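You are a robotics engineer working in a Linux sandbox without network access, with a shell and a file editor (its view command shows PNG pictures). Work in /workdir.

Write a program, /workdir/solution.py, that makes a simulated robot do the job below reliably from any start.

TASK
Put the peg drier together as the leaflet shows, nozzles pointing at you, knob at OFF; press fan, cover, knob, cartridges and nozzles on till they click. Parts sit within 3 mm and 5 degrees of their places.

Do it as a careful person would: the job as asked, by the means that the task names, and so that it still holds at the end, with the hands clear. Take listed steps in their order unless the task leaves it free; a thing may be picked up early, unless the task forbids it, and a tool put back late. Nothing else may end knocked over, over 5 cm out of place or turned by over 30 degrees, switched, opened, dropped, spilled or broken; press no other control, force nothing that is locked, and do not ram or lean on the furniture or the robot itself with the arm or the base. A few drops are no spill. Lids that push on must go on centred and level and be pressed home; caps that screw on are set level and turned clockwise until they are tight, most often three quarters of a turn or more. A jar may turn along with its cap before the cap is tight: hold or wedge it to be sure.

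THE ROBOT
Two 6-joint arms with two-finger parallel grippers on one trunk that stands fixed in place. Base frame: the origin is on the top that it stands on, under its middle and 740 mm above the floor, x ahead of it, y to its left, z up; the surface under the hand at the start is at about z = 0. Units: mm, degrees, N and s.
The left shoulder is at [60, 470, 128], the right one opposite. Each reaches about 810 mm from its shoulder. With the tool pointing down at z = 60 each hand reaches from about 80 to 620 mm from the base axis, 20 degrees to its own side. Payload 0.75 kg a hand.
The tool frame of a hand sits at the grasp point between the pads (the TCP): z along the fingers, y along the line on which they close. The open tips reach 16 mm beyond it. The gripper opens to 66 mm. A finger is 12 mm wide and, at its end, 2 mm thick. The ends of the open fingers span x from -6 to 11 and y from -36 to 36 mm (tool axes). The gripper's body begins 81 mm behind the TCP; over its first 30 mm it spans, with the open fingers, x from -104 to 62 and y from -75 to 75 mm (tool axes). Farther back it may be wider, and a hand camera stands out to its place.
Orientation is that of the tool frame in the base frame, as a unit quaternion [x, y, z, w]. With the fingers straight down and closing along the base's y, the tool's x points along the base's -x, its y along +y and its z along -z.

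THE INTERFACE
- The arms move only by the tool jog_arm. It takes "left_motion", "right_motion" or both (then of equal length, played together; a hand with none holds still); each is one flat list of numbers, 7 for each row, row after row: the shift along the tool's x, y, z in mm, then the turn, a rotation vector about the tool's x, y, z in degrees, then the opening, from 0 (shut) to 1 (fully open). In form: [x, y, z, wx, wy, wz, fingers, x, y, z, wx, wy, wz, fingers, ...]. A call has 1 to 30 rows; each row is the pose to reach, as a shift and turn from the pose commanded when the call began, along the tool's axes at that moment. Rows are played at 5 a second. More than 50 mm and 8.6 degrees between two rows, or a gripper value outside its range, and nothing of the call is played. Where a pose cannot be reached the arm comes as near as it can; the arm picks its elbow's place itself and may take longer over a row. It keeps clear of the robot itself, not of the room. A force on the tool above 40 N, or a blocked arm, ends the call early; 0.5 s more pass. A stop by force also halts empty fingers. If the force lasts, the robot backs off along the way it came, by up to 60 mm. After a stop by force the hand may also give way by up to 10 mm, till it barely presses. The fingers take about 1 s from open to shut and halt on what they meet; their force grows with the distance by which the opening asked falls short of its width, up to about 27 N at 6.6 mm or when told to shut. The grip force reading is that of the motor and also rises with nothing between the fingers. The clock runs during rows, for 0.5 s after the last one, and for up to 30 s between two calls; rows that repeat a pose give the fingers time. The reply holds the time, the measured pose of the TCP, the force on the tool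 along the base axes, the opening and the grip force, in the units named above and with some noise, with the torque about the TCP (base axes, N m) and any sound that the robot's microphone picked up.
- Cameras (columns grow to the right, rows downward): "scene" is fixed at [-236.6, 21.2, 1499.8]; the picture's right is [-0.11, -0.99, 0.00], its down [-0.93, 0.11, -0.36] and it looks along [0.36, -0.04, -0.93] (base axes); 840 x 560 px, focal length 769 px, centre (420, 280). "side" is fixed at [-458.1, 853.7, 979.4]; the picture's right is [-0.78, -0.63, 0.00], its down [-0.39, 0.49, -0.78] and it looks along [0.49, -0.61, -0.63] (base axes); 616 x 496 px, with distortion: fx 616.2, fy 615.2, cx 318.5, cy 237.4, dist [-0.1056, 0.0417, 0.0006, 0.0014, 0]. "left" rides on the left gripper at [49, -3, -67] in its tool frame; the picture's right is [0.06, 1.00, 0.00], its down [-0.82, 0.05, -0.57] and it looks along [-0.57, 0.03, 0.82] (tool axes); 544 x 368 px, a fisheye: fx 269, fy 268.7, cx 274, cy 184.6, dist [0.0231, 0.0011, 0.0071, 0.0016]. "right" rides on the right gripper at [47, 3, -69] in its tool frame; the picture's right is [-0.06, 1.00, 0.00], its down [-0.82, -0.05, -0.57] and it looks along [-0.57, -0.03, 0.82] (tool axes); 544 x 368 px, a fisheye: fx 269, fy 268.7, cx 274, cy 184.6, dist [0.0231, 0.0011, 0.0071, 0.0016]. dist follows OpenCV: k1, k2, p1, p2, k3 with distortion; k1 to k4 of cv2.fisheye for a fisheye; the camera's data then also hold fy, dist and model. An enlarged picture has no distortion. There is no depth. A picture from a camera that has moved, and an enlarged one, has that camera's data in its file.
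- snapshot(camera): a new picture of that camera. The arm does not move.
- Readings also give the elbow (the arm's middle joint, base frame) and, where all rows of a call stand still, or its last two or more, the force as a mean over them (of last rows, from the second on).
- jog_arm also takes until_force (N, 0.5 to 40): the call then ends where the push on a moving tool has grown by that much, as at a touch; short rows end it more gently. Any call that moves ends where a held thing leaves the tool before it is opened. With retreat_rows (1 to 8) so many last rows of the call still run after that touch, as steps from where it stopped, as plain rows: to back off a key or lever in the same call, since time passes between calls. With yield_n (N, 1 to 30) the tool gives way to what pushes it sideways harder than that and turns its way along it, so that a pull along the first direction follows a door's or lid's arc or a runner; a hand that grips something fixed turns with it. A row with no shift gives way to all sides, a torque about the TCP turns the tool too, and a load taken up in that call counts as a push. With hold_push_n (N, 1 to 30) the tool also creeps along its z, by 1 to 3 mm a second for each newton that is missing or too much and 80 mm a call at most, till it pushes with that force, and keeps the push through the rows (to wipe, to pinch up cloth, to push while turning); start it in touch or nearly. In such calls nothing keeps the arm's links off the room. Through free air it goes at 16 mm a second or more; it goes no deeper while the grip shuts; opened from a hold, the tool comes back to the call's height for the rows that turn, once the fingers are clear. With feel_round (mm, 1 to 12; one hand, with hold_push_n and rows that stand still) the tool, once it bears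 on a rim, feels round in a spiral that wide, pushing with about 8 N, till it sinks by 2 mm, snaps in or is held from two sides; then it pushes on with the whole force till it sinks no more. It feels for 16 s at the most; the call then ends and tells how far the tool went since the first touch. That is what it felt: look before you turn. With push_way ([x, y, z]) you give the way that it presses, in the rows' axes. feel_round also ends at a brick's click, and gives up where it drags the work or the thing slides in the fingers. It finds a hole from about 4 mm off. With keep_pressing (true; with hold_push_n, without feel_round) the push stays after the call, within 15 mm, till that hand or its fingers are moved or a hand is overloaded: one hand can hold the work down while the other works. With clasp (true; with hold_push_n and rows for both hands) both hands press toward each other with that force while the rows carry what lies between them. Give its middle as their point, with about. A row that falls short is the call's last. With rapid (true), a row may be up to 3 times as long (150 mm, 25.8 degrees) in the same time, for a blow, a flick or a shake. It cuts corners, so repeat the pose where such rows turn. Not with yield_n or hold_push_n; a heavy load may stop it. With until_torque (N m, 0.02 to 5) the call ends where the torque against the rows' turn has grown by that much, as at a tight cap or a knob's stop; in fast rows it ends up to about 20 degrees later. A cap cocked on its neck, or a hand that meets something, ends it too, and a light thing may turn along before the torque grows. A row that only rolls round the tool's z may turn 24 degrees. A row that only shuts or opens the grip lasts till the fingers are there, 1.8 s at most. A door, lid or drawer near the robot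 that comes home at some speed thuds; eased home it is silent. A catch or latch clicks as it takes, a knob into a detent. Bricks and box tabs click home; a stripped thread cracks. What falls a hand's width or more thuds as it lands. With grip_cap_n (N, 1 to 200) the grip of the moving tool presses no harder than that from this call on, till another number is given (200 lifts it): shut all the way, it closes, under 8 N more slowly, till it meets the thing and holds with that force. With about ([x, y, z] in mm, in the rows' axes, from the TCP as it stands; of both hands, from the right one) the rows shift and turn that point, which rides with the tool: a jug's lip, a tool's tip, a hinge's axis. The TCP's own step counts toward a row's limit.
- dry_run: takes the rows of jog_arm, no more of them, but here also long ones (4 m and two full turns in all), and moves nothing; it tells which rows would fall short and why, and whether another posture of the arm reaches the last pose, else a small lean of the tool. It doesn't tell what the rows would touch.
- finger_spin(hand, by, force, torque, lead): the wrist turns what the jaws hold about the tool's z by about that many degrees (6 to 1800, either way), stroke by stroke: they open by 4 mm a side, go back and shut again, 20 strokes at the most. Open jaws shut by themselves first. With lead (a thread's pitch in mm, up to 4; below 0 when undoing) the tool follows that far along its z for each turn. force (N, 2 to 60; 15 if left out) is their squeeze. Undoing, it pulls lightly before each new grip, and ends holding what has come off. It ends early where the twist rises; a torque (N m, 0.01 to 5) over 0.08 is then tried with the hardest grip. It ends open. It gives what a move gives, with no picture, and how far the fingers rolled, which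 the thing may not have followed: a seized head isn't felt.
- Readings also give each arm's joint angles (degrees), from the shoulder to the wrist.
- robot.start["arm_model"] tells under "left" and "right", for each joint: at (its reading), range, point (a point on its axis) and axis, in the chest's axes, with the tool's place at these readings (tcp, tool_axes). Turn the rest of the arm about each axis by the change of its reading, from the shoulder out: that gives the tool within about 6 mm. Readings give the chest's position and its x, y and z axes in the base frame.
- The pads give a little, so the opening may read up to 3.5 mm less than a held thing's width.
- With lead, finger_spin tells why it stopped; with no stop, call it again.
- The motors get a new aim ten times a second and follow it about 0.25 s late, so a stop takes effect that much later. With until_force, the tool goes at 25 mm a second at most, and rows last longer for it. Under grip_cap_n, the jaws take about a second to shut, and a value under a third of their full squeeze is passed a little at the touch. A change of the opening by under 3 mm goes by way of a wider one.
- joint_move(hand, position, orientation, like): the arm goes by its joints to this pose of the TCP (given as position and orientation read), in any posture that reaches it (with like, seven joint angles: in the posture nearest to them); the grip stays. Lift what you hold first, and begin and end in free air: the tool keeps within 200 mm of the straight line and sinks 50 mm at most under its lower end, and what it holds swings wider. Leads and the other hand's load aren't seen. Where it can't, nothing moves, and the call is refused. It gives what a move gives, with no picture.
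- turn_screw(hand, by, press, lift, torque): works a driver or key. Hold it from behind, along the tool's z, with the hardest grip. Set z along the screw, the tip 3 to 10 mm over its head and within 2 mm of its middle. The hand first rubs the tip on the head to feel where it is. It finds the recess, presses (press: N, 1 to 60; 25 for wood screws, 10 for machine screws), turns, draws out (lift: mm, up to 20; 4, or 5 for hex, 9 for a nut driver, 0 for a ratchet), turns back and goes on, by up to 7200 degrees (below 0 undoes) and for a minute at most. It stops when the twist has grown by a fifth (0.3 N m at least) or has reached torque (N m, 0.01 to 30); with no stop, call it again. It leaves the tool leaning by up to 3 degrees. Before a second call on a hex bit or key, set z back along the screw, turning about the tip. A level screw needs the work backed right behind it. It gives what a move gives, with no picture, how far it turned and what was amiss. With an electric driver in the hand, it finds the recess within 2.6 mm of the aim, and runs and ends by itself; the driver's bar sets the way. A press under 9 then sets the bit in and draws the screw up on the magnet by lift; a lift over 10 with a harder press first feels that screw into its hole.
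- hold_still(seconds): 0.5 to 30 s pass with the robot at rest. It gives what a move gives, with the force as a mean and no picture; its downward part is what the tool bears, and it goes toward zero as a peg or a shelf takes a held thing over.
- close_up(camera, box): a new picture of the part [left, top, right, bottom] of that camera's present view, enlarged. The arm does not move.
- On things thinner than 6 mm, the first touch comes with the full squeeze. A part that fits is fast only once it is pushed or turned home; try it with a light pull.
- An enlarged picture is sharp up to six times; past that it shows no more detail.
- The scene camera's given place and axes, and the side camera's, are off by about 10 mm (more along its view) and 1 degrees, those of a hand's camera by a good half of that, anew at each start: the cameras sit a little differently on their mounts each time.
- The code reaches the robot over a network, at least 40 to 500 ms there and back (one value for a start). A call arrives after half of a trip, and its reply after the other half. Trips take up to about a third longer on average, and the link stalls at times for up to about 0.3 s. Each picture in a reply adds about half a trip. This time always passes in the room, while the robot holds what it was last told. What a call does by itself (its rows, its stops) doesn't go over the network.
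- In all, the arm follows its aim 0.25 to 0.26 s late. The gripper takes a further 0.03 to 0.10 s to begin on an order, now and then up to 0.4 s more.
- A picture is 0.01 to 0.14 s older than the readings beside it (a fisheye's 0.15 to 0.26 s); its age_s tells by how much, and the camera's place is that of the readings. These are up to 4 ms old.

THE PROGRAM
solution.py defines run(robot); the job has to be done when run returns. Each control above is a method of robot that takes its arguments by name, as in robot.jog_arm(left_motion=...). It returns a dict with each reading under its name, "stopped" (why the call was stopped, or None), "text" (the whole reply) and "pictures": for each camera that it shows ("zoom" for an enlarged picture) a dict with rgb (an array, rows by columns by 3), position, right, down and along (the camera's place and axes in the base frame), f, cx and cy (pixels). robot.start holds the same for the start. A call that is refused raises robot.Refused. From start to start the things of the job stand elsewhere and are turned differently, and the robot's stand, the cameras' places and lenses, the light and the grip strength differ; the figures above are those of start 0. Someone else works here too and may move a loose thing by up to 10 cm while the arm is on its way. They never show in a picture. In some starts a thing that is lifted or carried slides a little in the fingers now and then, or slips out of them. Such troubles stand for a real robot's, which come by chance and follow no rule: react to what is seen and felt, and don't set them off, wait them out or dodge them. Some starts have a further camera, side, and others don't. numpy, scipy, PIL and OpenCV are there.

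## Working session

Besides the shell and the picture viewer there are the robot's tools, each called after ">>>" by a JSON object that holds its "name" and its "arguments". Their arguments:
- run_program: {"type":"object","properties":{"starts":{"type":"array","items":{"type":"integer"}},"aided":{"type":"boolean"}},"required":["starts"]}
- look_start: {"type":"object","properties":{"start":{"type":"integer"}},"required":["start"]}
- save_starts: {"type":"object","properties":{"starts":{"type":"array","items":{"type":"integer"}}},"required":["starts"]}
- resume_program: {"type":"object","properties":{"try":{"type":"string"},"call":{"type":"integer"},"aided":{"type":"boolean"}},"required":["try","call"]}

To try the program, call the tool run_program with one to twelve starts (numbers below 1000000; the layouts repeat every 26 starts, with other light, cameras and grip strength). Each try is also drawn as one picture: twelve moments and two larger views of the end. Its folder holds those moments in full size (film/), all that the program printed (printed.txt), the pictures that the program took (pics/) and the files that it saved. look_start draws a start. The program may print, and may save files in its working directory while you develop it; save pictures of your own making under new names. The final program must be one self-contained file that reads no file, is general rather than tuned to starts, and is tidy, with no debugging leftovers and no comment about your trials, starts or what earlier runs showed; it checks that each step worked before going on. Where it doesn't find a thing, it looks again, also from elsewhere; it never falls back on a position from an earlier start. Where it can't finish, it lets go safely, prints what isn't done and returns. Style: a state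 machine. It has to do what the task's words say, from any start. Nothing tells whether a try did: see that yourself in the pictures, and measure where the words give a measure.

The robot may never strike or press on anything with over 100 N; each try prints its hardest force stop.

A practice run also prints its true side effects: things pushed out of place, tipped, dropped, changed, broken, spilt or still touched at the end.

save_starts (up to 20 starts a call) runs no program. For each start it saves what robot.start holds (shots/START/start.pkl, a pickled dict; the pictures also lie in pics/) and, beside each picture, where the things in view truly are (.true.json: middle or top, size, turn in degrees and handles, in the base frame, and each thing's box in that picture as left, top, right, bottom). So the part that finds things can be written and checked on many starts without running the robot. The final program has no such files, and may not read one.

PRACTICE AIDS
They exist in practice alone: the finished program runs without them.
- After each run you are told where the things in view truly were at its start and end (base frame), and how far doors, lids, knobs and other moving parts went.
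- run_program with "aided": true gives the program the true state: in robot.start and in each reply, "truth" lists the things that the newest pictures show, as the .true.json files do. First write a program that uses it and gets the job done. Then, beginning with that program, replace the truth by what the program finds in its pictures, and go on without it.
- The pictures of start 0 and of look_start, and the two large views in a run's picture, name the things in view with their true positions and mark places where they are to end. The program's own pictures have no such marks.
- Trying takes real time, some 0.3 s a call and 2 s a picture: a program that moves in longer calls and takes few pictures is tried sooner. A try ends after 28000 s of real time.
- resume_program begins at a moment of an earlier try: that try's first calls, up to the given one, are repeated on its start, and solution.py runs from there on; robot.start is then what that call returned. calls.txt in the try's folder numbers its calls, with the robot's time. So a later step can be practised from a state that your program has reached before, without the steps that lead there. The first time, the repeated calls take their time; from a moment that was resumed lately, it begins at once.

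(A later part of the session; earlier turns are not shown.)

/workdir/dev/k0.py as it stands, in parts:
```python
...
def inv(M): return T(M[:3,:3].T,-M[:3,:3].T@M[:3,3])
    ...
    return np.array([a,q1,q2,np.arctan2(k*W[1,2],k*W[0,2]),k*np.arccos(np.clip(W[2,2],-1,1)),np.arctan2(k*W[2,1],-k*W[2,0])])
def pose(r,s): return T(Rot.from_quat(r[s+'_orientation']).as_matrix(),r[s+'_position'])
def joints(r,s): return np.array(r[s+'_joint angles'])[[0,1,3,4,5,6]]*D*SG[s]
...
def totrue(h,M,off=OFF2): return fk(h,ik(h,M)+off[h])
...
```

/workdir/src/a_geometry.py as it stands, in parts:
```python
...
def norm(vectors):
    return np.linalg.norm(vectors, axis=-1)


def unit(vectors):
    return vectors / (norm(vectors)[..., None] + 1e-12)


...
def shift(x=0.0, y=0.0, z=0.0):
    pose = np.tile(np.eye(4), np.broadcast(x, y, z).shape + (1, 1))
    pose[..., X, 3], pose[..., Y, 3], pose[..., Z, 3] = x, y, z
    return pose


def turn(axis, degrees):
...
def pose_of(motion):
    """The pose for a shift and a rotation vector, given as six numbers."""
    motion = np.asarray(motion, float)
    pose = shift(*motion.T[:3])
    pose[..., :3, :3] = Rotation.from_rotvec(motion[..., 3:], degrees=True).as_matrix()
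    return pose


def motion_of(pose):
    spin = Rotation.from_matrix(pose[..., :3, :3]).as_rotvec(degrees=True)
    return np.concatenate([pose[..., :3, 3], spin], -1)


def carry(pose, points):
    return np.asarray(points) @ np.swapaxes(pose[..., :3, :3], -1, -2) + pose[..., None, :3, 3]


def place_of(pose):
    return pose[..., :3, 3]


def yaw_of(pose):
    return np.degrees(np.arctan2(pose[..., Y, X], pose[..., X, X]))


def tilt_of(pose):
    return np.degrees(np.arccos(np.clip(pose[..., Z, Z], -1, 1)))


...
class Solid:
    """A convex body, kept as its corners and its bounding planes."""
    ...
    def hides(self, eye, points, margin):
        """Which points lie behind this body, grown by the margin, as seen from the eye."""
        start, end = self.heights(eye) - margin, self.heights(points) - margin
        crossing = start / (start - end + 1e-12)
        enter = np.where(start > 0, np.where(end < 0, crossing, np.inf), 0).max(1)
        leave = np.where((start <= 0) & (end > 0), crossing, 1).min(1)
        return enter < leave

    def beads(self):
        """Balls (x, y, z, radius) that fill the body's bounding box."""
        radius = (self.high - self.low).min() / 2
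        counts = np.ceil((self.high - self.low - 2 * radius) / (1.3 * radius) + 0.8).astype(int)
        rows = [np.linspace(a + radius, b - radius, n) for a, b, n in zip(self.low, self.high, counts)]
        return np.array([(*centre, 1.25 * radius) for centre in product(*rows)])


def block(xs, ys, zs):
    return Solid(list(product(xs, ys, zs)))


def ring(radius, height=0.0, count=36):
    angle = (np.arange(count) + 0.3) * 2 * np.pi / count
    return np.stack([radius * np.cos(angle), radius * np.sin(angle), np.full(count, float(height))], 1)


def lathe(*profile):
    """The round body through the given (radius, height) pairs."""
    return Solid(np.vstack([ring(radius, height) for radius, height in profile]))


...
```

```bash
cd /workdir; cat > src/b_models.py <<'E'


# ---------------------------------------------------------------- shapes of the parts

def mark(points, across, sight=(-1.0, 1.0)):
    """Edge points on an upward face: place, way from strong to weak, face normal and range of sight."""
    count = len(points)
    return np.hstack([points, across, np.tile([0, 0, 1.0], (count, 1)), np.tile(sight, (count, 1))])


def circle(x, y, z, radius, outward=1, sight=(-1.0, 1.0)):
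    ways = ring(1.0, count=int(np.clip(2.5 * radius, 20, 44)))
    return mark([x, y, z] + radius * ways, outward * ways, sight)


def rectangle(x, y, z, half_x, half_y, outward=1, sight=(-1.0, 1.0), spacing=2.5):
    points, ways = [], []
    for side, (depth, length) in enumerate([(half_x, half_y), (half_y, half_x)] * 2):
        pose = shift(x, y, z) @ turn(Z, 90 * side)
        along = np.linspace(-0.85, 0.85, max(2, int(2 * length / spacing))) * length
        points += [carry(pose, [(depth, a, 0) for a in along])]
        ways += [outward * pose[:3, X]] * len(along)
    return mark(np.vstack(points), np.array(ways), sight)


def posed(pose, marks):
    spin = pose[:3, :3].T
    return np.hstack([carry(pose, marks[:, :3]), marks[:, 3:6] @ spin, marks[:, 6:9] @ spin, marks[:, 9:]])


class Model:
    """A thing's shape, with its origin under its middle: convex bodies, and edges that show on them.

    `shade` names the picture channel in which the outline shows; `marks` maps channels to further edges.
    """

    def __init__(self, name, shade, solids, **marks):
        self.name, self.shade, self.solids = name, shade, solids
        self.marks = {channel: np.vstack(edges) for channel, edges in marks.items()}
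        self.corners = np.vstack([solid.corners for solid in solids])
        low, high = self.corners.min(0), self.corners.max(0)
        self.middle, self.height, self.radius = (low + high) / 2, high[Z], norm(high - low) / 2
        self.beads = np.vstack([solid.beads() for solid in solids])


def rounded_block(half_x, half_y, height, edge):
    cuts = [(a, b, c) for a, b, c in product((0, edge), repeat=3) if a + b + c == 2 * edge]
    return Solid([(i * (half_x - a), j * (half_y - b), height / 2 + k * (height / 2 - c))
                  for a, b, c in cuts for i, j, k in product((-1, 1), repeat=3)])


def nozzle_model(cup=16.9, mouth=12.3, start=30.0, knee=51.0, ahead=29.1, top=75.6, taper=1.0, bore=9.0):
    """A cup that tapers along a curve to a mouth, which looks along -y."""
    t = np.linspace(0, 1, 7)
    heights = (1 - t) ** 2 * start + 2 * t * (1 - t) * knee + t ** 2 * top
    leans = np.degrees(np.arctan2(t * ahead, (1 - t) * (knee - start) + t * (top - knee)))
    poses = shift(0, -ahead * t ** 2, heights) @ turn(X, leans)
    rings = [carry(pose, ring(radius, count=24)) for pose, radius in zip(poses, cup + (mouth - cup) * t ** taper)]
    solids = [lathe((cup, 0), (cup, start))] + [Solid(np.vstack(pair)) for pair in zip(rings, rings[1:])]
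    return Model("nozzle", "orange", solids, bright=[posed(poses[-1], circle(0, 0, 0.2, bore, -1))])


DECK = 62.0
SOCKETS = [(-120, 50), (-120, -50), (120, 50), (120, -50)]
BAYS = [(-58.1, -4.5), (58.1, -4.5)]
WELL, PIN = (0, 45), (0, -52)


def base_model():
    """The base, with its origin on the deck and its front toward -y."""
    far, near = (0.2, 1), (-1, -0.25)
    solids = [block((-160, 160), (-95, 95), (-DECK, 0)), lathe((3, 0), (3, 10)).at(shift(*PIN))]
    edges = [rectangle(0, 0, 0, 160, 95, -1, (0.02, 1), 6), circle(*WELL, 0, 26.2, -1, far)]
    for x, y in SOCKETS:
        solids += [lathe((16.5, 0), (16.5, 7)).at(shift(x, y))]
        edges += [circle(x, y, 7, 16.5, 1, far), circle(x, y, 7, 13.3, -1, far), circle(x, y, 0, 16.5, -1, near)]
    for x, y in BAYS:
        solids += [block((x - 12, x + 12), (y - 18.5, y + 18.5), (0, 14))]
        edges += [rectangle(x, y, 14, 12, 18.5, 1, far, 4), rectangle(x, y, 14, 9.5, 15.5, -1, far, 4),
                  rectangle(x, y, 0, 12, 18.5, -1, near, 4)]
    return Model("base", None, solids, bright=edges)


BASE = base_model()
FAN = Model("fan", "red", [lathe((21, 0), (21, 2)), lathe((7, 2), (7, 31), (6.3, 32))])
FILTER = Model("filter", "any", [lathe((25.5, 0), (25.5, 26))],
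               bright=[circle(0, 0, 26, 12), circle(0, 0, 26, 25.5, -1)])
COVER = Model("cover", "teal", [lathe((29.5, 0), (29.5, 24), (28.5, 25))],
              bright=[circle(0, 0, 25.2, r + 1.2 * way, -way) for r in (7, 12, 17, 22) for way in (-1, 1)])
CARTRIDGE = Model("cartridge", "green", [rounded_block(9, 15, 40, 0.6)])
KNOB = Model("knob", "orange", [lathe((15.8, 0), (15.8, 13), (15.5, 19), (14.5, 20))],
             orange=[rectangle(0, 8.6, 20.2, 1.5, 6.3, -1, spacing=0.8)])
TRAY = Model("tray", "teal", [block((-29, 29), (-85, 85), (0, 16))],
             teal=[circle(0, y, 2, 17.5, -1) for y in (-50, 50)])
TUBE = Model("tube", "any", [lathe((12, 0), (13, 1.5), (13, 27)), lathe((21, 27), (21, 30)),
                             lathe((15, 30), (15, 145)), lathe((13, 145), (13, 161.5), (12, 163))],
             bright=[circle(0, 0, 163.2, 10, -1)])
NOZZLE = nozzle_model()


@dataclass(eq=False)
class Thing:
    model: Model
    pose: np.ndarray

    def solids(self):
        return [solid.at(self.pose) for solid in self.model.solids]

    @property
    def middle(self):
        return carry(self.pose, [self.model.middle])[0]
E
cat > src/c_vision.py <<'E'


# ---------------------------------------------------------------- fitting shapes to pictures

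HUES = {"orange": (0.86, 0.51), "red": (1.0, 0.04), "green": (-0.7, 0.71), "teal": (-0.99, -0.1)}


def camera_pose(picture):
    axes = np.stack([picture["right"], picture["down"], picture["along"]], 1)
    pose = shift(*picture["position"])
    pose[:3, :3] = Rotation.from_matrix(axes).as_matrix()
    return pose


def white_of(picture):
    """The colour of the bright grey surfaces, which fill most of any wide picture."""
    pixels = picture["rgb"][::4, ::4].reshape(-1, 3).astype(np.float32)
    grey = pixels.mean(1)
    return np.median(pixels[(grey >= np.percentile(grey, 60)) & (grey <= np.percentile(grey, 90))], 0)


def sample(image, pixels):
    x, y = pixels.astype(np.float32).transpose(2, 0, 1)
    return cv2.remap(image, x, y, cv2.INTER_LINEAR, borderMode=cv2.BORDER_CONSTANT)


class View:
    """An undistorted picture, the pose of its camera, and the bodies that may block its sight."""

    def __init__(self, picture, pose, white):
        self.rgb = cv2.GaussianBlur(picture["rgb"].astype(np.float32) / white, (0, 0), 0.8)
        self.f, self.centre = picture["f"], np.array([picture["cx"], picture["cy"]]) - 0.5
        self.size = np.array(self.rgb.shape[1::-1])
        self.pose, self.screens, self.channels = pose, [], {}

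    @property
    def eye(self):
        return place_of(self.pose)

    def depths(self, points):
        return np.maximum((points - self.eye) @ self.pose[:3, Z], 1.0)

    def pixels(self, points):
        return (points - self.eye) @ self.pose[:3, :2] * (self.f / self.depths(points))[..., None] + self.centre

    def shows(self, points, border=0.0):
        pixels = self.pixels(points)
        return ((pixels > border) & (pixels < self.size - 1 - border)).all(-1)

    def point_at(self, pixel, height):
        """Where the line of sight through a pixel reaches the given height."""
        ray = self.pose[:3, :3] @ np.append((pixel - self.centre) / self.f, 1)
        return self.eye + ray * (height - self.eye[Z]) / min(ray[Z], -1e-3)

    def channel(self, name):
        """How strongly each pixel shows one of the hues, or else its brightness."""
        if name not in self.channels:
            red, green, blue = cv2.split(self.rgb)
            grey = (red + green + blue) / 3
            if name in HUES:
                u, v = HUES[name]
                along, across = (red - green) * u + (green - blue) * v, (red - green) * v - (green - blue) * u
                self.channels[name] = np.clip((along - 2 * np.abs(across)) / (grey + 0.1), 0, 0.7)
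            else:
                self.channels[name] = np.log(grey + 0.15)
        return self.channels[name]

    def hidden(self, points, solids, margin):
        """Which of the points lie behind any of the solids."""
        near = points + unit(self.eye - points) * (1 + 2 * max(margin, 0))
        low, high = np.minimum(points.min(0), self.eye) - margin, np.maximum(points.max(0), self.eye) + margin
        hidden = np.zeros(len(points), bool)
        for solid in solids:
            if (solid.high > low).all() and (solid.low < high).all():
                size = norm(solid.high - solid.low) / 2 + 2 * abs(margin)
                close = norm(np.cross((solid.high + solid.low) / 2 - self.eye, unit(near - self.eye))) < size
                hidden[close] |= solid.hides(self.eye, near[close], margin)
        return hidden


def outline(view, model, pose):
    """Points on a thing's outline, the outline's normals there, and the spacing between them."""
    cover = np.zeros(view.size[::-1], np.uint8)
    points, tangents = [], []
    for solid in model.solids:
        corners = carry(pose, solid.corners)
        pixels = view.pixels(corners).clip(-1e4, 1e4)
        order = cv2.convexHull(pixels.astype(np.float32), returnPoints=False)[:, 0]
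        cv2.fillConvexPoly(cover, (pixels[order] * 16).astype(np.int32), 1, shift=4)
        corners = corners[np.append(order, order[0])]
        sides = np.diff(corners, axis=0)
        ends = np.append(0, norm(np.cross(sides, unit(corners[1:] - view.eye))).cumsum())
        stations = np.arange(0.5, ends[-1], model.radius / 25)
        index = np.searchsorted(ends, stations) - 1
        points += [corners[index] + sides[index] * ((stations - ends[index]) / np.diff(ends)[index])[:, None]]
        tangents += [sides[index]]
    points = np.vstack(points)
    normals = unit(np.cross(np.vstack(tangents), points - view.eye))
    outside = view.pixels(points) + 2 * unit(normals @ view.pose[:3, :2])
    free = sample(cover, outside[None])[0] == 0
    return points[free], normals[free]


def edges_of(view, model, pose, screened=True):
    """Yields the edges that should show, for each channel, as points and normals from strong to weak."""
    sets = [(model.shade, *outline(view, model, pose))] if model.shade else []
    for channel, marks in model.marks.items():
        points, across, facing, sight = np.hsplit(posed(pose, marks), [3, 6, 9])
        back = unit(view.eye - points)
        lean = (back * across).sum(1)
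        seen = ((back * facing).sum(1) > 0.25) & (lean >= sight[:, 0]) & (lean <= sight[:, 1])
        sets += [(channel, points[seen], unit(np.cross(np.cross(facing, across), back))[seen])]
    for channel, points, normals in sets:
        seen = view.shows(points, 3)
        if screened and seen.any():
            seen[seen] = ~view.hidden(points[seen], view.screens, 1.5)
        if seen.any():
            yield channel, points[seen], normals[seen]


def match_edges(view, model, pose, reach):
    """For each edge point: place, normal, offset to the edge in the picture, its strength and mm per pixel."""
    matches = [np.zeros((0, 9))]
    for channel, points, normals in edges_of(view, model, pose):
        ways = normals @ view.pose[:3, :2]
        scales = view.depths(points) / view.f * norm(ways)
        span = int(np.clip(reach / np.median(scales), 3, 60))
        steps = np.arange(-span - 2, span + 3)
        pixels = view.pixels(points)[:, None] + unit(ways)[:, None] * steps[:, None]
        profile = sample(view.channel(channel), pixels.clip(0, view.size - 1))
        drop = profile[:, :-2] - profile[:, 2:]
        if channel == "any":
            drop = np.abs(drop)
        before, peak, after = drop[:, :-2], drop[:, 1:-1], drop[:, 2:]
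        steps = steps[2:-2]
        merit = np.sqrt(peak.clip(0)) * np.exp(-0.5 * (steps / (0.7 * span)) ** 2) * (peak >= before) * (peak >= after)
        best = np.arange(len(points)), merit.argmax(1)
        bend = np.minimum(before[best] - 2 * peak[best] + after[best], -1e-6)
        offsets = (steps[best[1]] + (0.5 * (before[best] - after[best]) / bend).clip(-0.5, 0.5)) * scales
        strength = (peak[best] / (0.08 if channel in HUES else 0.05) - 0.25).clip(0, 1) * (merit[best] > 0)
        matches += [np.column_stack([points, normals, offsets, strength, scales])]
    return np.vstack(matches)


def fit(views, model, pose, spread, reach, axes=np.eye(4)):
    """Moves a pose till the model's edges lie on those in the views; gives it, and the share that do.

    `spread` tells how far the pose may be off along and about `axes`; edges are first sought within `reach`.
    """
    pivot = axes.copy()
    pivot[:3, 3] = carry(pose, [model.middle])[0]
    local, motion, agreement = inv(pivot) @ pose, np.zeros(6), 0.0
    prior = np.diag(1 / np.square(np.asarray(spread, float)))
    for width in [*np.geomspace(reach, 1.0, 2 + int(np.log2(reach) * 1.5)), 1.0]:
        matches = np.vstack([match_edges(view, model, pose, width) for view in views])
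        if len(matches) < 12:
            return pose, 0.0
        points, normals, (offsets, strength, scales) = matches[:, :3], matches[:, 3:6], matches[:, 6:].T
        normals = normals @ pivot[:3, :3]
        slopes = np.hstack([normals, np.radians(np.cross(carry(inv(pivot), points) - motion[:3], normals))])
        noise = np.hypot(0.15, 0.4 * scales)
        trust = strength / noise ** 2 * min(1.0, 40 * len(views) / len(matches))
        step = np.zeros(6)
        for slack in (1.0, 0.5, 0.3, 0.2):
            weights = trust / (1 + ((slopes @ step - offsets) / np.maximum(slack * width, 1.5 * noise)) ** 2) ** 2
            step = np.linalg.solve(slopes.T * weights @ slopes + prior, slopes.T @ (weights * offsets) - prior @ motion)
        motion += step
        pose = pivot @ pose_of(motion) @ local
        agreement = np.mean(strength * (np.abs(slopes @ step - offsets) < np.hypot(0.5, scales)))
    return pose, agreement


def search(view, model, poses, radius):
    """Slides each pose over the table, up to `radius`, to where it fits best; gives them best first."""
    middle = carry(poses[0], [model.middle])[0]
    scale = view.depths(middle) / view.f
    shrink = min(1.0, scale / max(radius / 14, model.radius / 60))
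    span = int(np.ceil(radius / scale * shrink))
    slides = np.mgrid[-span:span + 1, -span:span + 1].reshape(2, -1).T
    slides = slides[norm(slides) <= span]
    fields, ranked = {}, []
    for pose in poses:
        scores, count = np.zeros(len(slides)), 0
        for channel, points, normals in edges_of(view, model, pose, screened=False):
            if channel not in fields:
                small = cv2.resize(view.channel(channel), None, fx=shrink, fy=shrink, interpolation=cv2.INTER_AREA)
                slope = np.dstack(np.gradient(cv2.GaussianBlur(small, (0, 0), 0.7))[::-1])
                fields[channel] = slope / (norm(slope)[..., None] + 0.03)
            pixels = (view.pixels(points[::2]) + 0.5) * shrink - 0.5
            found = sample(fields[channel], pixels[None] + slides[:, None])
            ways = unit(normals[::2] @ view.pose[:3, :2])
            along = -found[..., X] * ways[:, X] - found[..., Y] * ways[:, Y]
            if channel == "any":
                along = np.abs(along) - np.abs(found[..., X] * ways[:, Y] - found[..., Y] * ways[:, X])
            scores, count = scores + along.sum(1), count + len(pixels)
        middle = carry(pose, [model.middle])[0]
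        moved = view.point_at(view.pixels(middle) + slides[scores.argmax()] / shrink, middle[Z])
        ranked += [(scores.max() / (count + 10), shift(*(moved - middle)) @ pose)]
    return [pose for _, pose in sorted(ranked, key=lambda entry: -entry[0])]
E
cat > build.py <<'E'
import sys,glob
src=''.join(open(f).read() for f in sorted(glob.glob('/workdir/src/*.py')))
open('/workdir/dev/lib.py','w').write(src)
if len(sys.argv)>1:
    if sys.argv[1]=='final': open('/workdir/solution.py','w').write(src)
    else: open('/workdir/solution.py','w').write(src+'\n\n'+open('/workdir/dev/harness.py').read()+'\n\n'+''.join(open(f'/workdir/dev/{a}.py').read() for a in sys.argv[1:] if a!='dev'))
E
cat > dev/dbg.py <<'E'
from lib import *
import pickle
np.set_printoptions(linewidth=200,suppress=True,precision=2)
def draw(view,items,k=1,crop=False,text=''):
    im=(view.rgb*150).clip(0,255).astype('u1')[...,::-1].copy(); allp=[]
    if k!=1: im=cv2.resize(im,None,fx=k,fy=k,interpolation=cv2.INTER_CUBIC)
    for model,pose in items:
        m=match_edges(view,model,pose,1.0)
        for r in m:
            p=(view.pixels(r[:3])+.5)*k-.5; good=abs(r[6])<np.hypot(.5,r[8]) and r[7]>.3; allp.append(p)
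            cv2.circle(im,(int(p[0]*16),int(p[1]*16)),16,(0,255,0) if good else (0,0,255),-1,cv2.LINE_AA,4)
    if crop and allp:
        a=np.array(allp); c=(a.min(0)+a.max(0))/2; h=(a.max(0)-a.min(0)).max()*.6+5
        im=cv2.warpAffine(im,np.array([[1,0,h-c[0]],[0,1,h-c[1]]])*crop/(2*h),(crop,crop),flags=cv2.INTER_LINEAR)
    if text: cv2.putText(im,text,(4,16),0,.5,(0,255,255),1,cv2.LINE_AA)
    return im
def sheet(ims,cols,name='/workdir/v/a.png'):
    h=max(i.shape[0] for i in ims); w=max(i.shape[1] for i in ims)
    ims=[np.pad(i,((0,h-i.shape[0]),(0,w-i.shape[1]),(0,0))) for i in ims]; ims+=[ims[0]*0]*(-len(ims)%cols)
    cv2.imwrite(name,np.vstack([np.hstack(ims[j:j+cols]) for j in range(0,len(ims),cols)]))
E
cat > dev/t1.py <<'E'
from dbg import *
import k0,time
L=pickle.load(open('/workdir/runs/007_start2/log.pkl','rb')); st=L[0][2]
CAM={'right':[-0.24,2.58,4.24,-0.36,-0.22,0],'left':[-0.06,5.05,3.5,-0.1,-0.31,-0.17]}
def tool(i,h):
    r=[r for n,a,r in L[:i] if 'left_position' in r][-1]; P=k0.pose(r,h); return P,k0.totrue(h,P)
def view(i):
    n,a,r=L[i]; c=a['camera']; p=r['pictures']['zoom']; C=camera_pose(p)
    if c!='scene':
        P,Tt=tool(i,c); C=Tt@inv(P)@C@pose_of(CAM[c])
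    return View(p,C,white_of(st['pictures'][c]))
IDX={KNOB:(8,14,17,18,'right',244,-264),CARTRIDGE:(39,44,47,50,'right',195,-214),NOZZLE:(65,71,74,77,'right',370,-332),FAN:(94,100,103,106,'left',334,372),FILTER:(123,129,132,135,'left',546,307),COVER:(152,158,161,164,'left',145,22),TRAY:(181,187,190,193,'left',298,223),TUBE:(210,216,219,222,'right',433,-575)}
def fingers(Tt,op):
    return [Solid([(x,s*(op/2+y),z) for z,xs,ys in ((16,(-2,8),(0,2)),(-42,(-24,24),(5,27)),(-60,(-29,27),(7,27))) for x in xs for y in ys]).at(Tt) for s in (-1,1)]
if __name__=='__main__':
  ims=[]; out={}
  for m,(a,b,c,d,h,x,y) in IDX.items():
    v=view(a); t=time.time(); z=8 if m is NOZZLE else 0
    ps=search(v,m,[shift(x,y,z)@turn(Z,w) for w in (range(0,360,15) if m in (KNOB,CARTRIDGE,NOZZLE,TRAY) else [0])],15); t1=time.time()-t
    P,s=fit([v],m,ps[0],[10,10,3,.5,.5,20],4); print(m.name,place_of(P),yaw_of(P).round(1),tilt_of(P).round(1),round(s,2),round(t1,2),round(time.time()-t-t1,2))
    ims.append(draw(v,[(m,P)],crop=400))
    Tg=tool(b-2,h)[1]; G=inv(Tg)@P; v=view(b); Tt=tool(b,h)[1]; op=L[b-1][2][h+'_opening']; v.screens=fingers(Tt,op)
    P2,s=fit([v],m,Tt@G,[3,3,3,4,8,5],5,Tt); print('    held',place_of(G),place_of(inv(Tt)@P2),motion_of(inv(G)@inv(Tt)@P2)[3:],round(s,2))
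    ims.append(draw(v,[(m,P2)],crop=400)); out[m.name]=(P,P2,inv(Tt)@P2)
  sheet(ims,4); pickle.dump(out,open('t1.pkl','wb'))
E
python build.py; cd dev; python t1.py
```

```text
knob [ 242.05 -264.38    0.46] 165.3 0.5 0.92 0.05 0.01
    held [-0.66  2.92 18.98] [-1.08  1.62 20.21] [0.6  1.67 3.24] 0.94
cartridge [ 193.3  -213.96   -1.22] 120.8 0.2 0.99 0.03 0.0
    held [ 1.24  1.45 36.88] [ 0.07  1.13 35.2 ] [ 0.79  0.2  -0.11] 0.85
nozzle [ 378.02 -336.32   12.22] -105.2 0.1 0.8 0.05 0.01
    held [-9.53 -1.31 35.84] [-10.3    1.14  40.09] [ 0.32 -0.98  1.05] 1.0
fan [336.69 371.96   0.57] 0.1 0.2 0.91 0.0 0.01
    held [-3.58 -0.31 30.29] [-4.03  0.7  30.77] [ 0.2  -0.22  1.07] 1.0
filter [548.71 306.81  -0.45] 0.3 0.3 0.83 0.01 0.01
    held [-3.38 -0.56 28.22] [-3.69  0.24 28.68] [-0.04 -0.64  0.71] 0.82
cover [146.01  23.42  -2.2 ] -2.3 0.6 0.97 0.01 0.01
    held [-0.29  1.65 27.31] [-0.47 -0.38 26.01] [ 0.58 -0.4   1.09] 0.97
tray [299.67 224.     0.2 ] -162.1 0.5 1.0 0.02 0.01
    held [-0.53  2.   19.47] [-0.2  -0.25 19.38] [-1.   -0.26 -0.09] 0.84
tube [ 429.84 -578.24   -5.17] -45.5 0.7 0.83 0.01 0.01
    held [  1.9   -2.95 138.15] [  1.37  -2.81 135.31] [-0.64 -1.05 -3.  ] 0.61
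```

View /workdir/v/a.png

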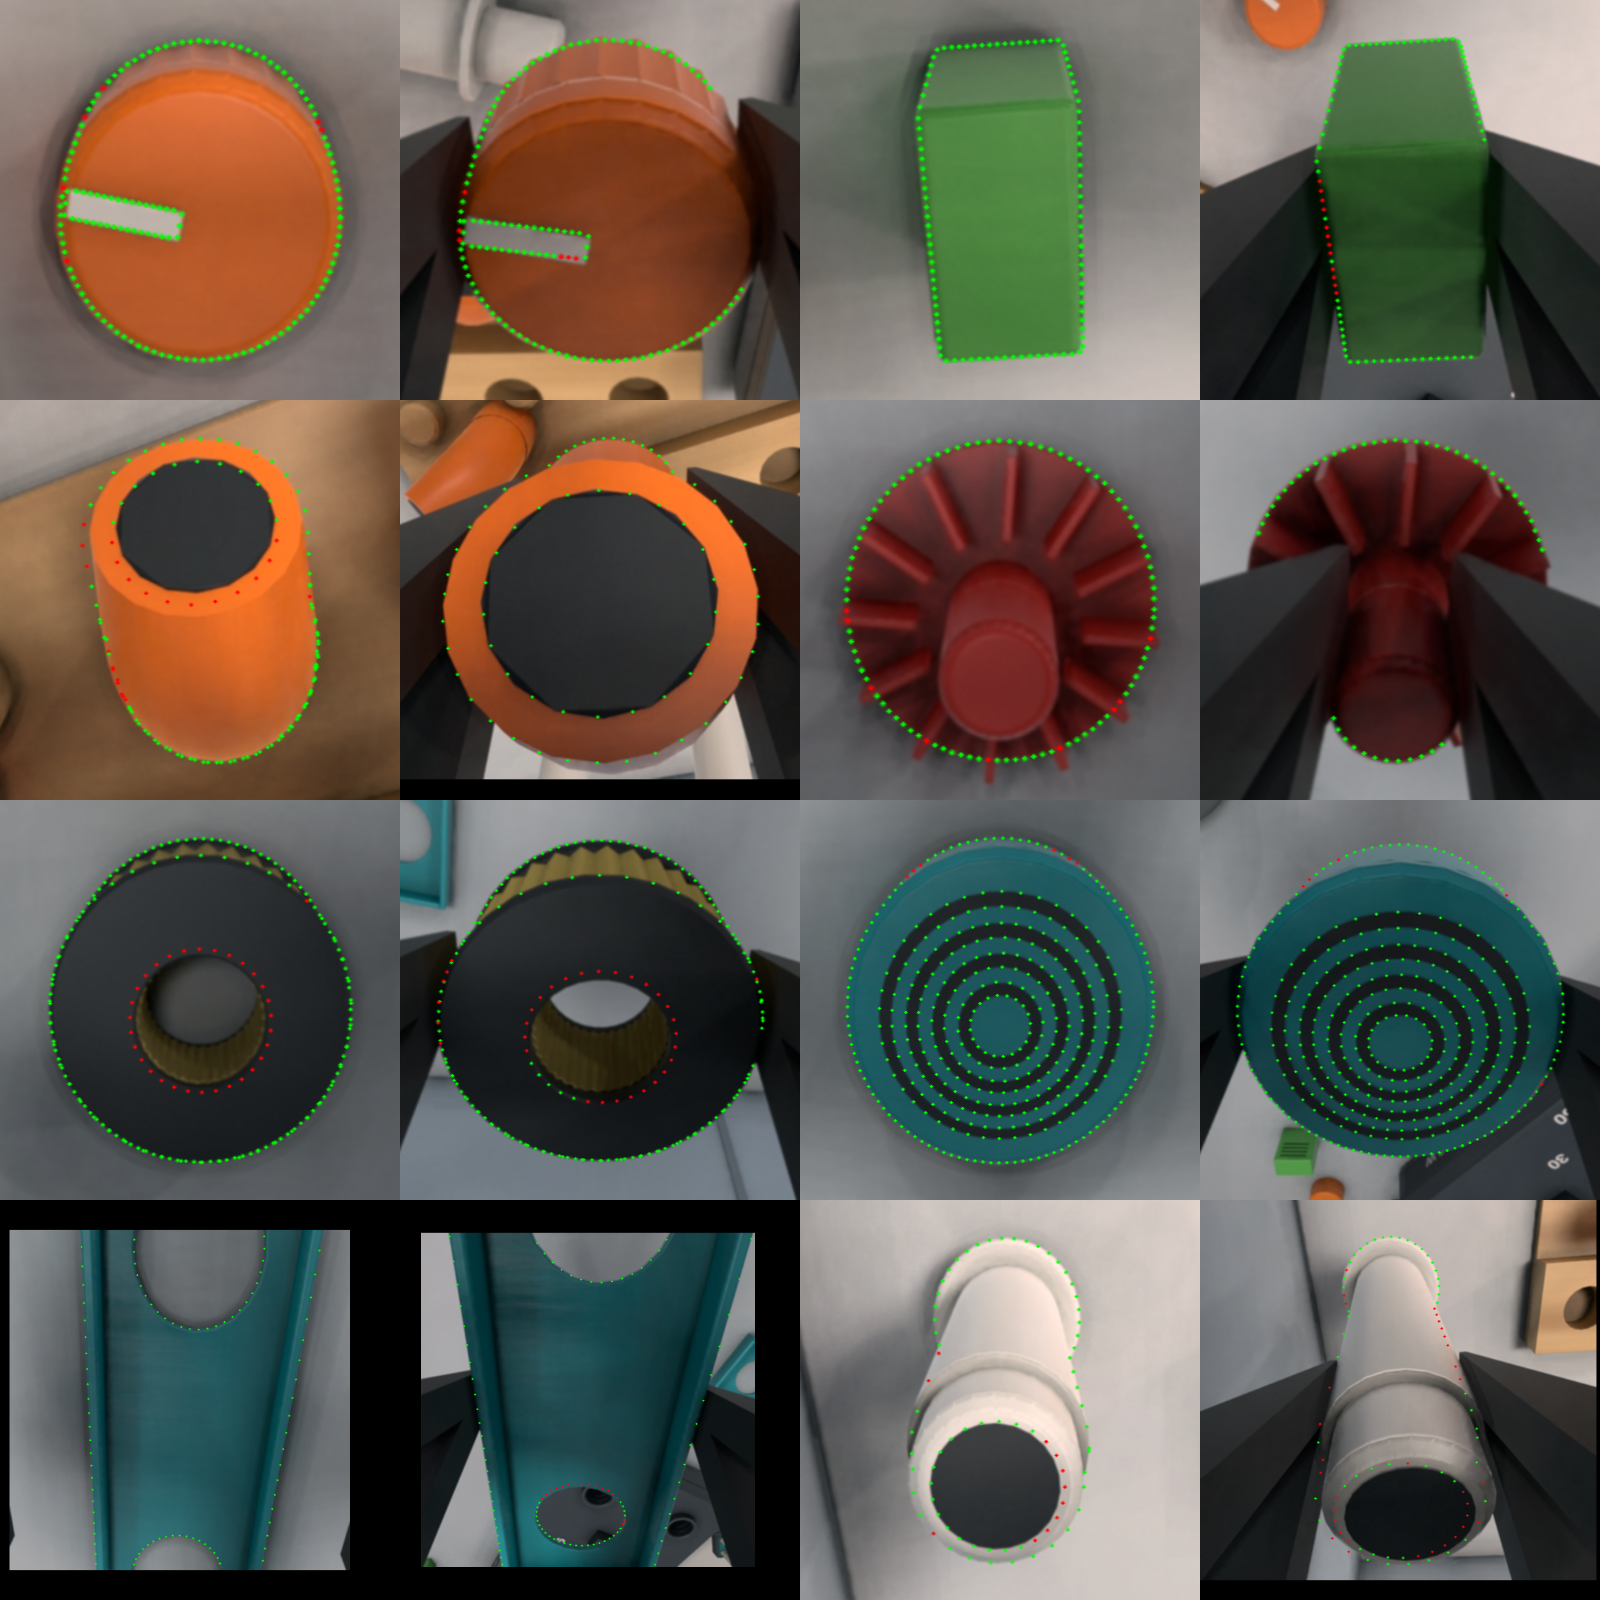

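```bash
cd /workdir/dev; cat > t2.py <<'E'
from t1 import *
from scipy.optimize import minimize
import sys
out=pickle.load(open('t1.pkl','rb'))
def setup(m):
    a,b,c,d,h,x,y=IDX[m]; P,P2,G=out[m.name]; S=[]
    S.append([view(a),P,[10,10,5,.3,.3,20]])
    for i in (b,c,d):
        v=view(i); Tt=tool(i,h)[1]; op=L[b-1][2][h+'_opening']; Q=Tt@G
        if i!=b:
            Q0=search(v,m,[Q],30)[0]; Q0,s=fit([v],m,Q0,[20,20,20,4,4,4],4); Tt=Q0@inv(G); Q=Q0
        v.screens=fingers(Tt,op-1); S.append([v,Q,[10,10,10,4,4,4]])
    return S
def cost(m,S,upd=False):
    c=0
    for e in S:
        P,s=fit([e[0]],m,e[1],e[2],1.5); M=match_edges(e[0],m,P,1.5); r=M[:,6]; w=M[:,7]
        c+=(w*r**2/(r**2+.3**2)).sum()/w.sum()
        if upd: e[1]=P
    return c
def tube(a,b,c,d,e,f,g,h,i): return Model("tube","any",[lathe((a-1,0),(a,1.5),(a,b)),lathe((21,b),(21,c)),lathe((d,c),(d,e)),lathe((f,e),(f,163-g),(f-h,163))],bright=[circle(0,0,163.2,i,-1)])
def noz(cup,start,knee,ahead,mouth,taper,bore,top): return nozzle_model(cup,mouth,start,knee,ahead,top,taper,bore)
def filt(a,b): return Model("filter","any",[lathe((25.5,0),(25.5,b))],bright=[circle(0,0,b,a),circle(0,0,b,25.5,-1)])
def knob(a,b,c,d,e,f,g): return Model("knob","orange",[lathe((a,0),(a,13),(b,13.2),(b,c-d),(b-d,c))],orange=[rectangle(0,e,20,f,g,-1,spacing=.8)])
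def cover(a,b,c,d,e,f): return Model("cover","teal",[lathe((a,0),(a,b-1),(a-c,b))],bright=[circle(0,0,25,d+e*k+f*way,-way) for k in range(4) for way in (-1,1)])
def cart(a,b,c): return Model("cartridge","green",[rounded_block(a,b,40,abs(c)+.01)])
def fan(a,b,c): return Model("fan","red",[lathe((21,0),(21,a)),lathe((b,a),(b,c-1),(b-.7,c))])
def tray(a,b,c): return Model("tray","teal",[block((-29,29),(-85,85),(0,a))],teal=[circle(0,y,b,c,-1) for y in (-50,50)])
J={TUBE:(tube,[13,27,30,15,145,13,1.5,1,9]),NOZZLE:(noz,[16.9,30,51,29.1,12.3,1,9,75.6]),FILTER:(filt,[10.8,26]),KNOB:(knob,[15.8,15.5,19.7,1,8.6,1.5,6.3]),COVER:(cover,[29.5,24.7,1,7,5,1.2]),CARTRIDGE:(cart,[9,15,.6]),FAN:(fan,[2,7,32]),TRAY:(tray,[16,2,17.5])}
ims=[]
for m,(f,x0) in list(J.items())[int(sys.argv[1])::2]:
    S=setup(m); x=np.array(x0,float); c0=cost(f(*x),S,True)
    for st in (1.5,.8,.4,.4,.2,.2,.1):
        c=cost(f(*x),S,True); c=cost(f(*x),S)
        for k in range(len(x)):
            for sg in (1,-1):
                for rep in range(3):
                    y=x.copy(); y[k]+=sg*st*(1 if x0[k]>16.95 else .3); cy=cost(f(*y),S)
                    if cy<c-1e-3: x,c=y,cy
                    else: break
    print(m.name,x,round(c0,2),round(c,2),place_of(S[0][1]))
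    if m in (TUBE,NOZZLE): print(np.ptp(f(*x).corners,axis=0)); sheet([draw(e[0],[(f(*x),e[1])],crop=450) for e in S],4,f'/workdir/v/{m.name}.png')
E
export OMP_NUM_THREADS=1; (python t2.py 0 & python t2.py 1; wait); python -c "
import cv2,numpy as np
cv2.imwrite('/workdir/v/a.png',np.vstack([cv2.imread('/workdir/v/tube.png'),cv2.imread('/workdir/v/nozzle.png')]))"
```

```text
nozzle [17.44 29.1  51.3  27.4  12.3   1.18  9.   76.2 ] 1.11 0.59 [ 377.16 -336.53   12.57]
[34.83 53.06 85.27]
knob [16.25 14.84 20.1   1.33  8.3   1.71  6.36] 1.02 0.82 [ 242.4  -264.54    1.99]
cartridge [ 8.97 14.97  1.05] 0.34 0.29 [ 193.1  -214.05   -0.12]
tray [15.58  2.   17.3 ] 0.98 0.92 [299.67 223.94   0.23]Traceback (most recent call last):
  File "/workdir/dev/t2.py", line 38, in <module>
    y=x.copy(); y[k]+=sg*st*(1 if x0[k]>16.95 else .3); cy=cost(f(*y),S)
                                                                ~^^^^
  File "/workdir/dev/t2.py", line 21, in tube
    def tube(a,b,c,d,e,f,g,h,i): return Model("tube","any",[lathe((a-1,0),(a,1.5),(a,b)),lathe((21,b),(21,c)),lathe((d,c),(d,e)),lathe((f,e),(f,163-g),(f-h,163))],bright=[circle(0,0,163.2,i,-1)])
                                                                                         ~~~~~^^^^^^^^^^^^^^^
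  File "/workdir/dev/lib.py", line 130, in lathe
    return Solid(np.vstack([ring(radius, height) for radius, height in profile]))
  File "/workdir/dev/lib.py", line 92, in __init__
    planes = np.unique(ConvexHull(self.corners).equations.round(4), axis=0)
                       ~~~~~~~~~~^^^^^^^^^^^^^^
  File "scipy/spatial/_qhull.pyx", line 2492, in scipy.spatial._qhull.ConvexHull.__init__
  File "scipy/spatial/_qhull.pyx", line 356, in scipy.spatial._qhull._Qhull.__init__
scipy.spatial._qhull.QhullError: QH6154 Qhull precision error: Initial simplex is flat (facet 1 is coplanar with the interior point)

While executing:  | qhull i Qt
Options selected for Qhull 2020.2.r 2020/08/31:
  run-id 1130752615  incidence  Qtriangulate  _pre-merge  _zero-centrum
  _max-width 42  Error-roundoff 4.2e-14  _one-merge 2.9e-13
  _near-inside 1.5e-12  Visible-distance 8.3e-14  U-max-coplanar 8.3e-14
  Width-outside 1.7e-13  _wide-facet 5e-13  _maxoutside 3.3e-13

The input to qhull appears to be less than 3 dimensional, or a
computation has overflowed.

Qhull could not construct a clearly convex simplex from points:
- p27(v4):   1.1   -21    30
- p9(v3):  -1.1    21    30
- p0(v2):    21   1.1    30
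- p18(v1):   -21  -1.1    30

The center point is coplanar with a facet, or a vertex is coplanar
with a neighboring facet.  The maximum round off error for
computing distances is 4.2e-14.  The center point, facets and distances
to the center point are as follows:

center point 8.882e-16 -8.882e-16       30

facet p9 p0 p18 distance=    0
facet p27 p0 p18 distance=    0
facet p27 p9 p18 distance=    0
facet p27 p9 p0 distance=    0

These points either have a maximum or minimum x-coordinate, or
they maximize the determinant for k coordinates.  Trial points
are first selected from points that maximize a coordinate.

The min and max coordinates for each dimension are:
  0:    -20.97     20.97  difference= 41.94
  1:    -20.97     20.97  difference= 41.94
  2:        30        30  difference=    0

If the input should be full dimensional, you have several options that
may determine an initial simplex:
  - use 'QJ'  to joggle the input and make it full dimensional
  - use 'QbB' to scale the points to the unit cube
  - use 'QR0' to randomly rotate the input for different maximum points
  - use 'Qs'  to search all points for the initial simplex
  - use 'En'  to specify a maximum roundoff error less than 4.2e-14.
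  - trace execution with 'T3' to see the determinant for each point.

If the input is lower dimensional:
  - use 'QJ' to joggle the input and make it full dimensional
  - use 'Qbk:0Bk:0' to delete coordinate k from the input.  You should
    pick the coordinate with the least range.  The hull will have the
    correct topology.
  - determine the flat containing the points, rotate the points
    into a coordinate plane, and delete the other coordinates.
  - add one or more points to make the input full dimensional.

[ WARN:0@0.008] global loadsave.cpp:275 findDecoder imread_('/workdir/v/tube.png'): can't open/read file: check file path/integrity
Traceback (most recent call last):
  File "<string>", line 3, in <module>
    cv2.imwrite('/workdir/v/a.png',np.vstack([cv2.imread('/workdir/v/tube.png'),cv2.imread('/workdir/v/nozzle.png')]))
                                   ~~~~~~~~~^^^^^^^^^^^^^^^^^^^^^^^^^^^^^^^^^^^^^^^^^^^^^^^^^^^^^^^^^^^^^^^^^^^^^^^^^
ValueError: all the input arrays must have same number of dimensions, but the array at index 0 has 2 dimension(s) and the array at index 1 has 3 dimension(s)
```

View /workdir/v/a.png

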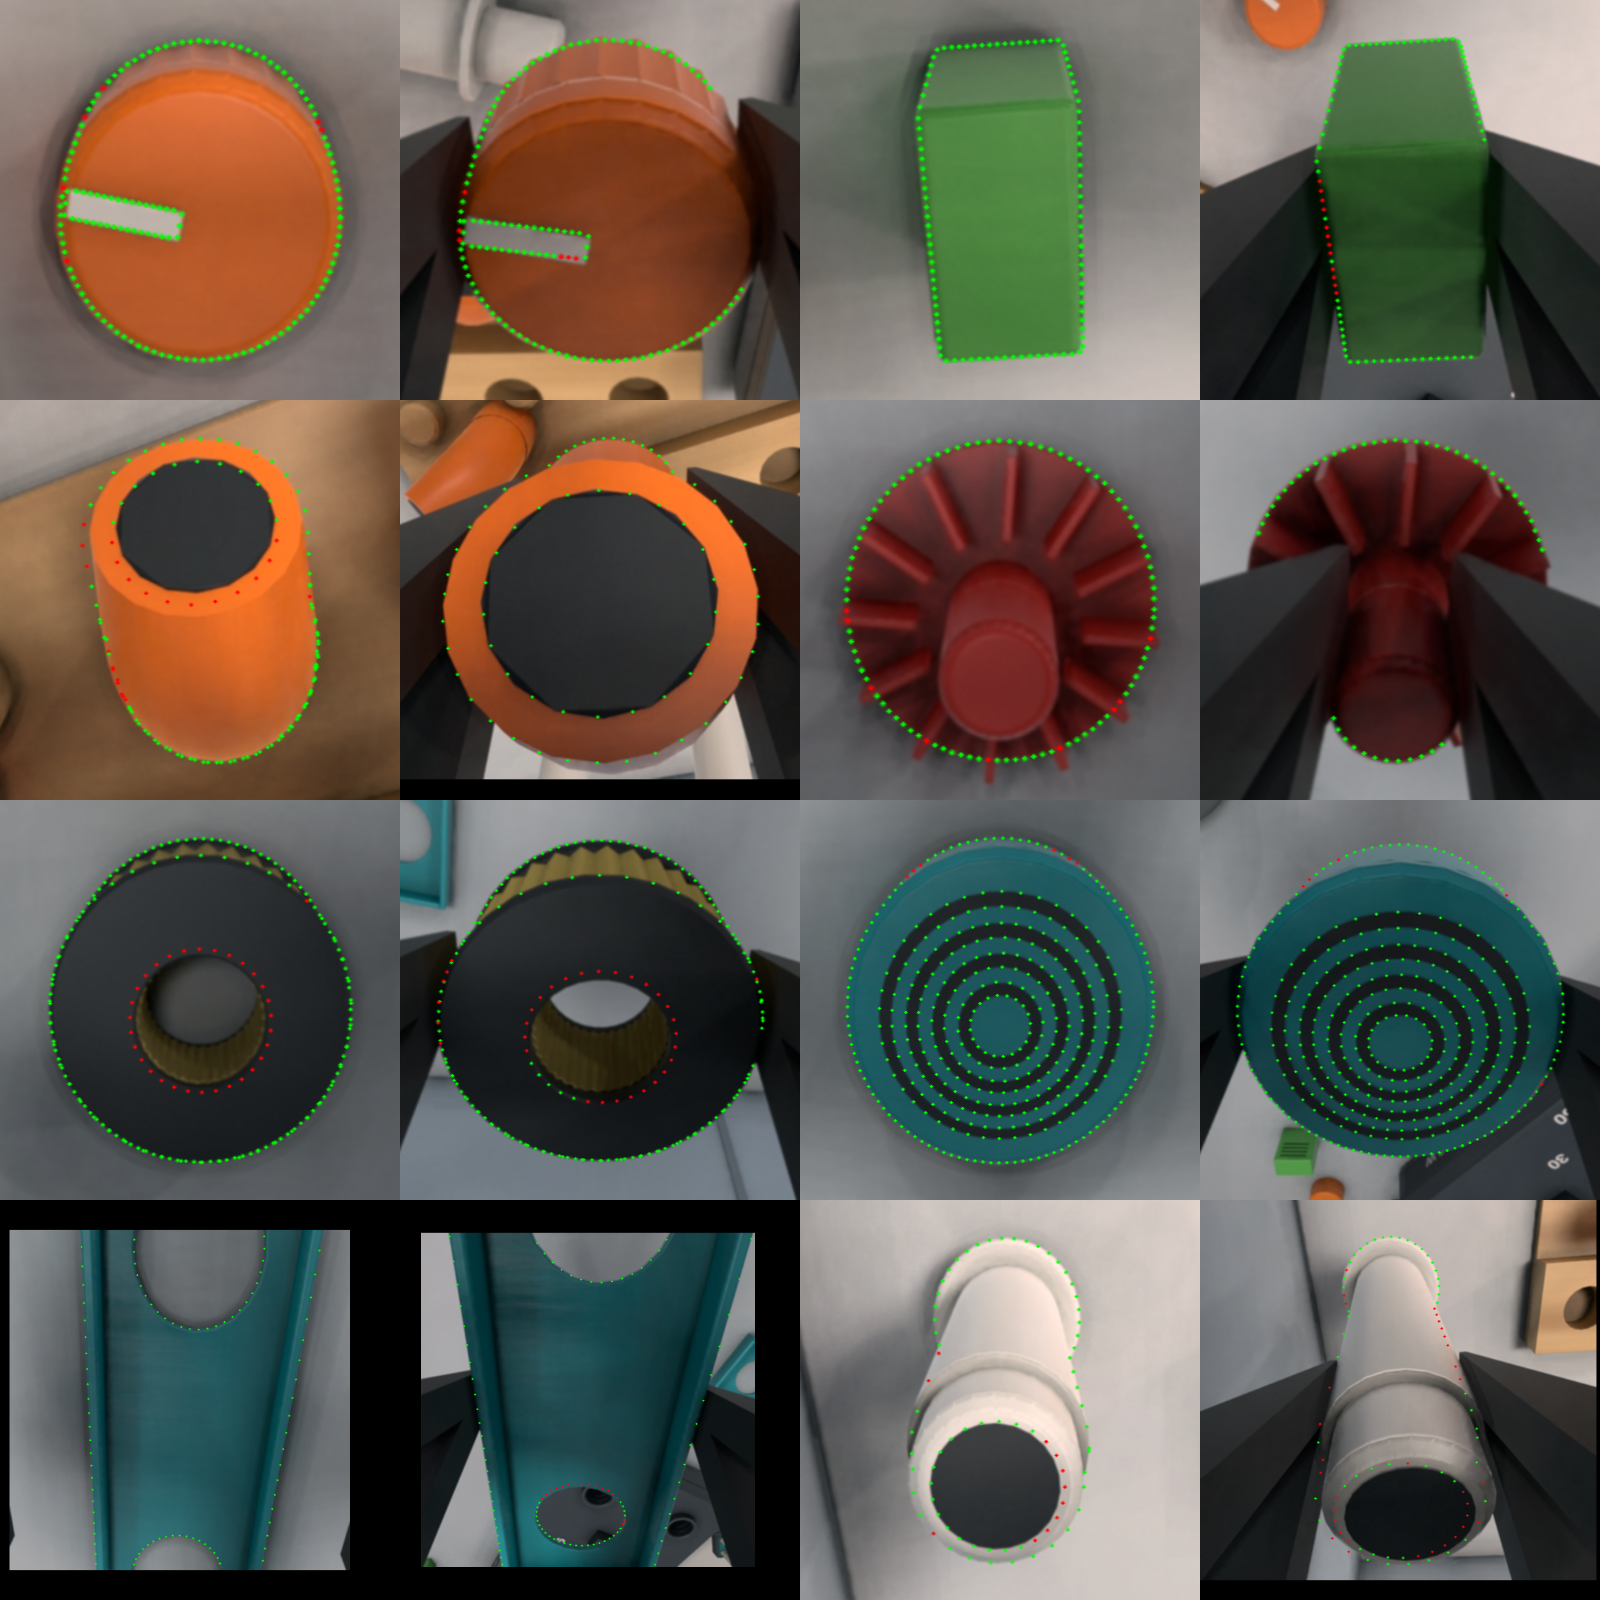

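```bash
cd /workdir/dev; sed -i 's/lathe((21,b),(21,c))/lathe((21,b),(21,max(c,b+1)))/' t2.py; export OMP_NUM_THREADS=1; python t2.py 0 2>&1 | tail -6; python -c "
import cv2,numpy as np
cv2.imwrite('/workdir/v/b.png',np.vstack([cv2.imread('/workdir/v/tube.png'),cv2.imread('/workdir/v/nozzle.png')]))"
```

```text
tube [ 13.3   29.1   28.9   15.   144.9   13.     2.55   0.94   9.33] 1.12 0.56 [ 429.73 -578.16   -2.  ]
[ 41.94  41.94 163.  ]
filter [10.65 28.  ] 0.86 0.5 [548.89 306.8   -2.41]
cover [29.4  24.1   1.24  6.82  5.    1.14] 0.9 0.49 [145.86  23.78  -1.03]
fan [ 2.42  6.88 32.  ] 0.19 0.17 [336.71 371.96   0.21]
```

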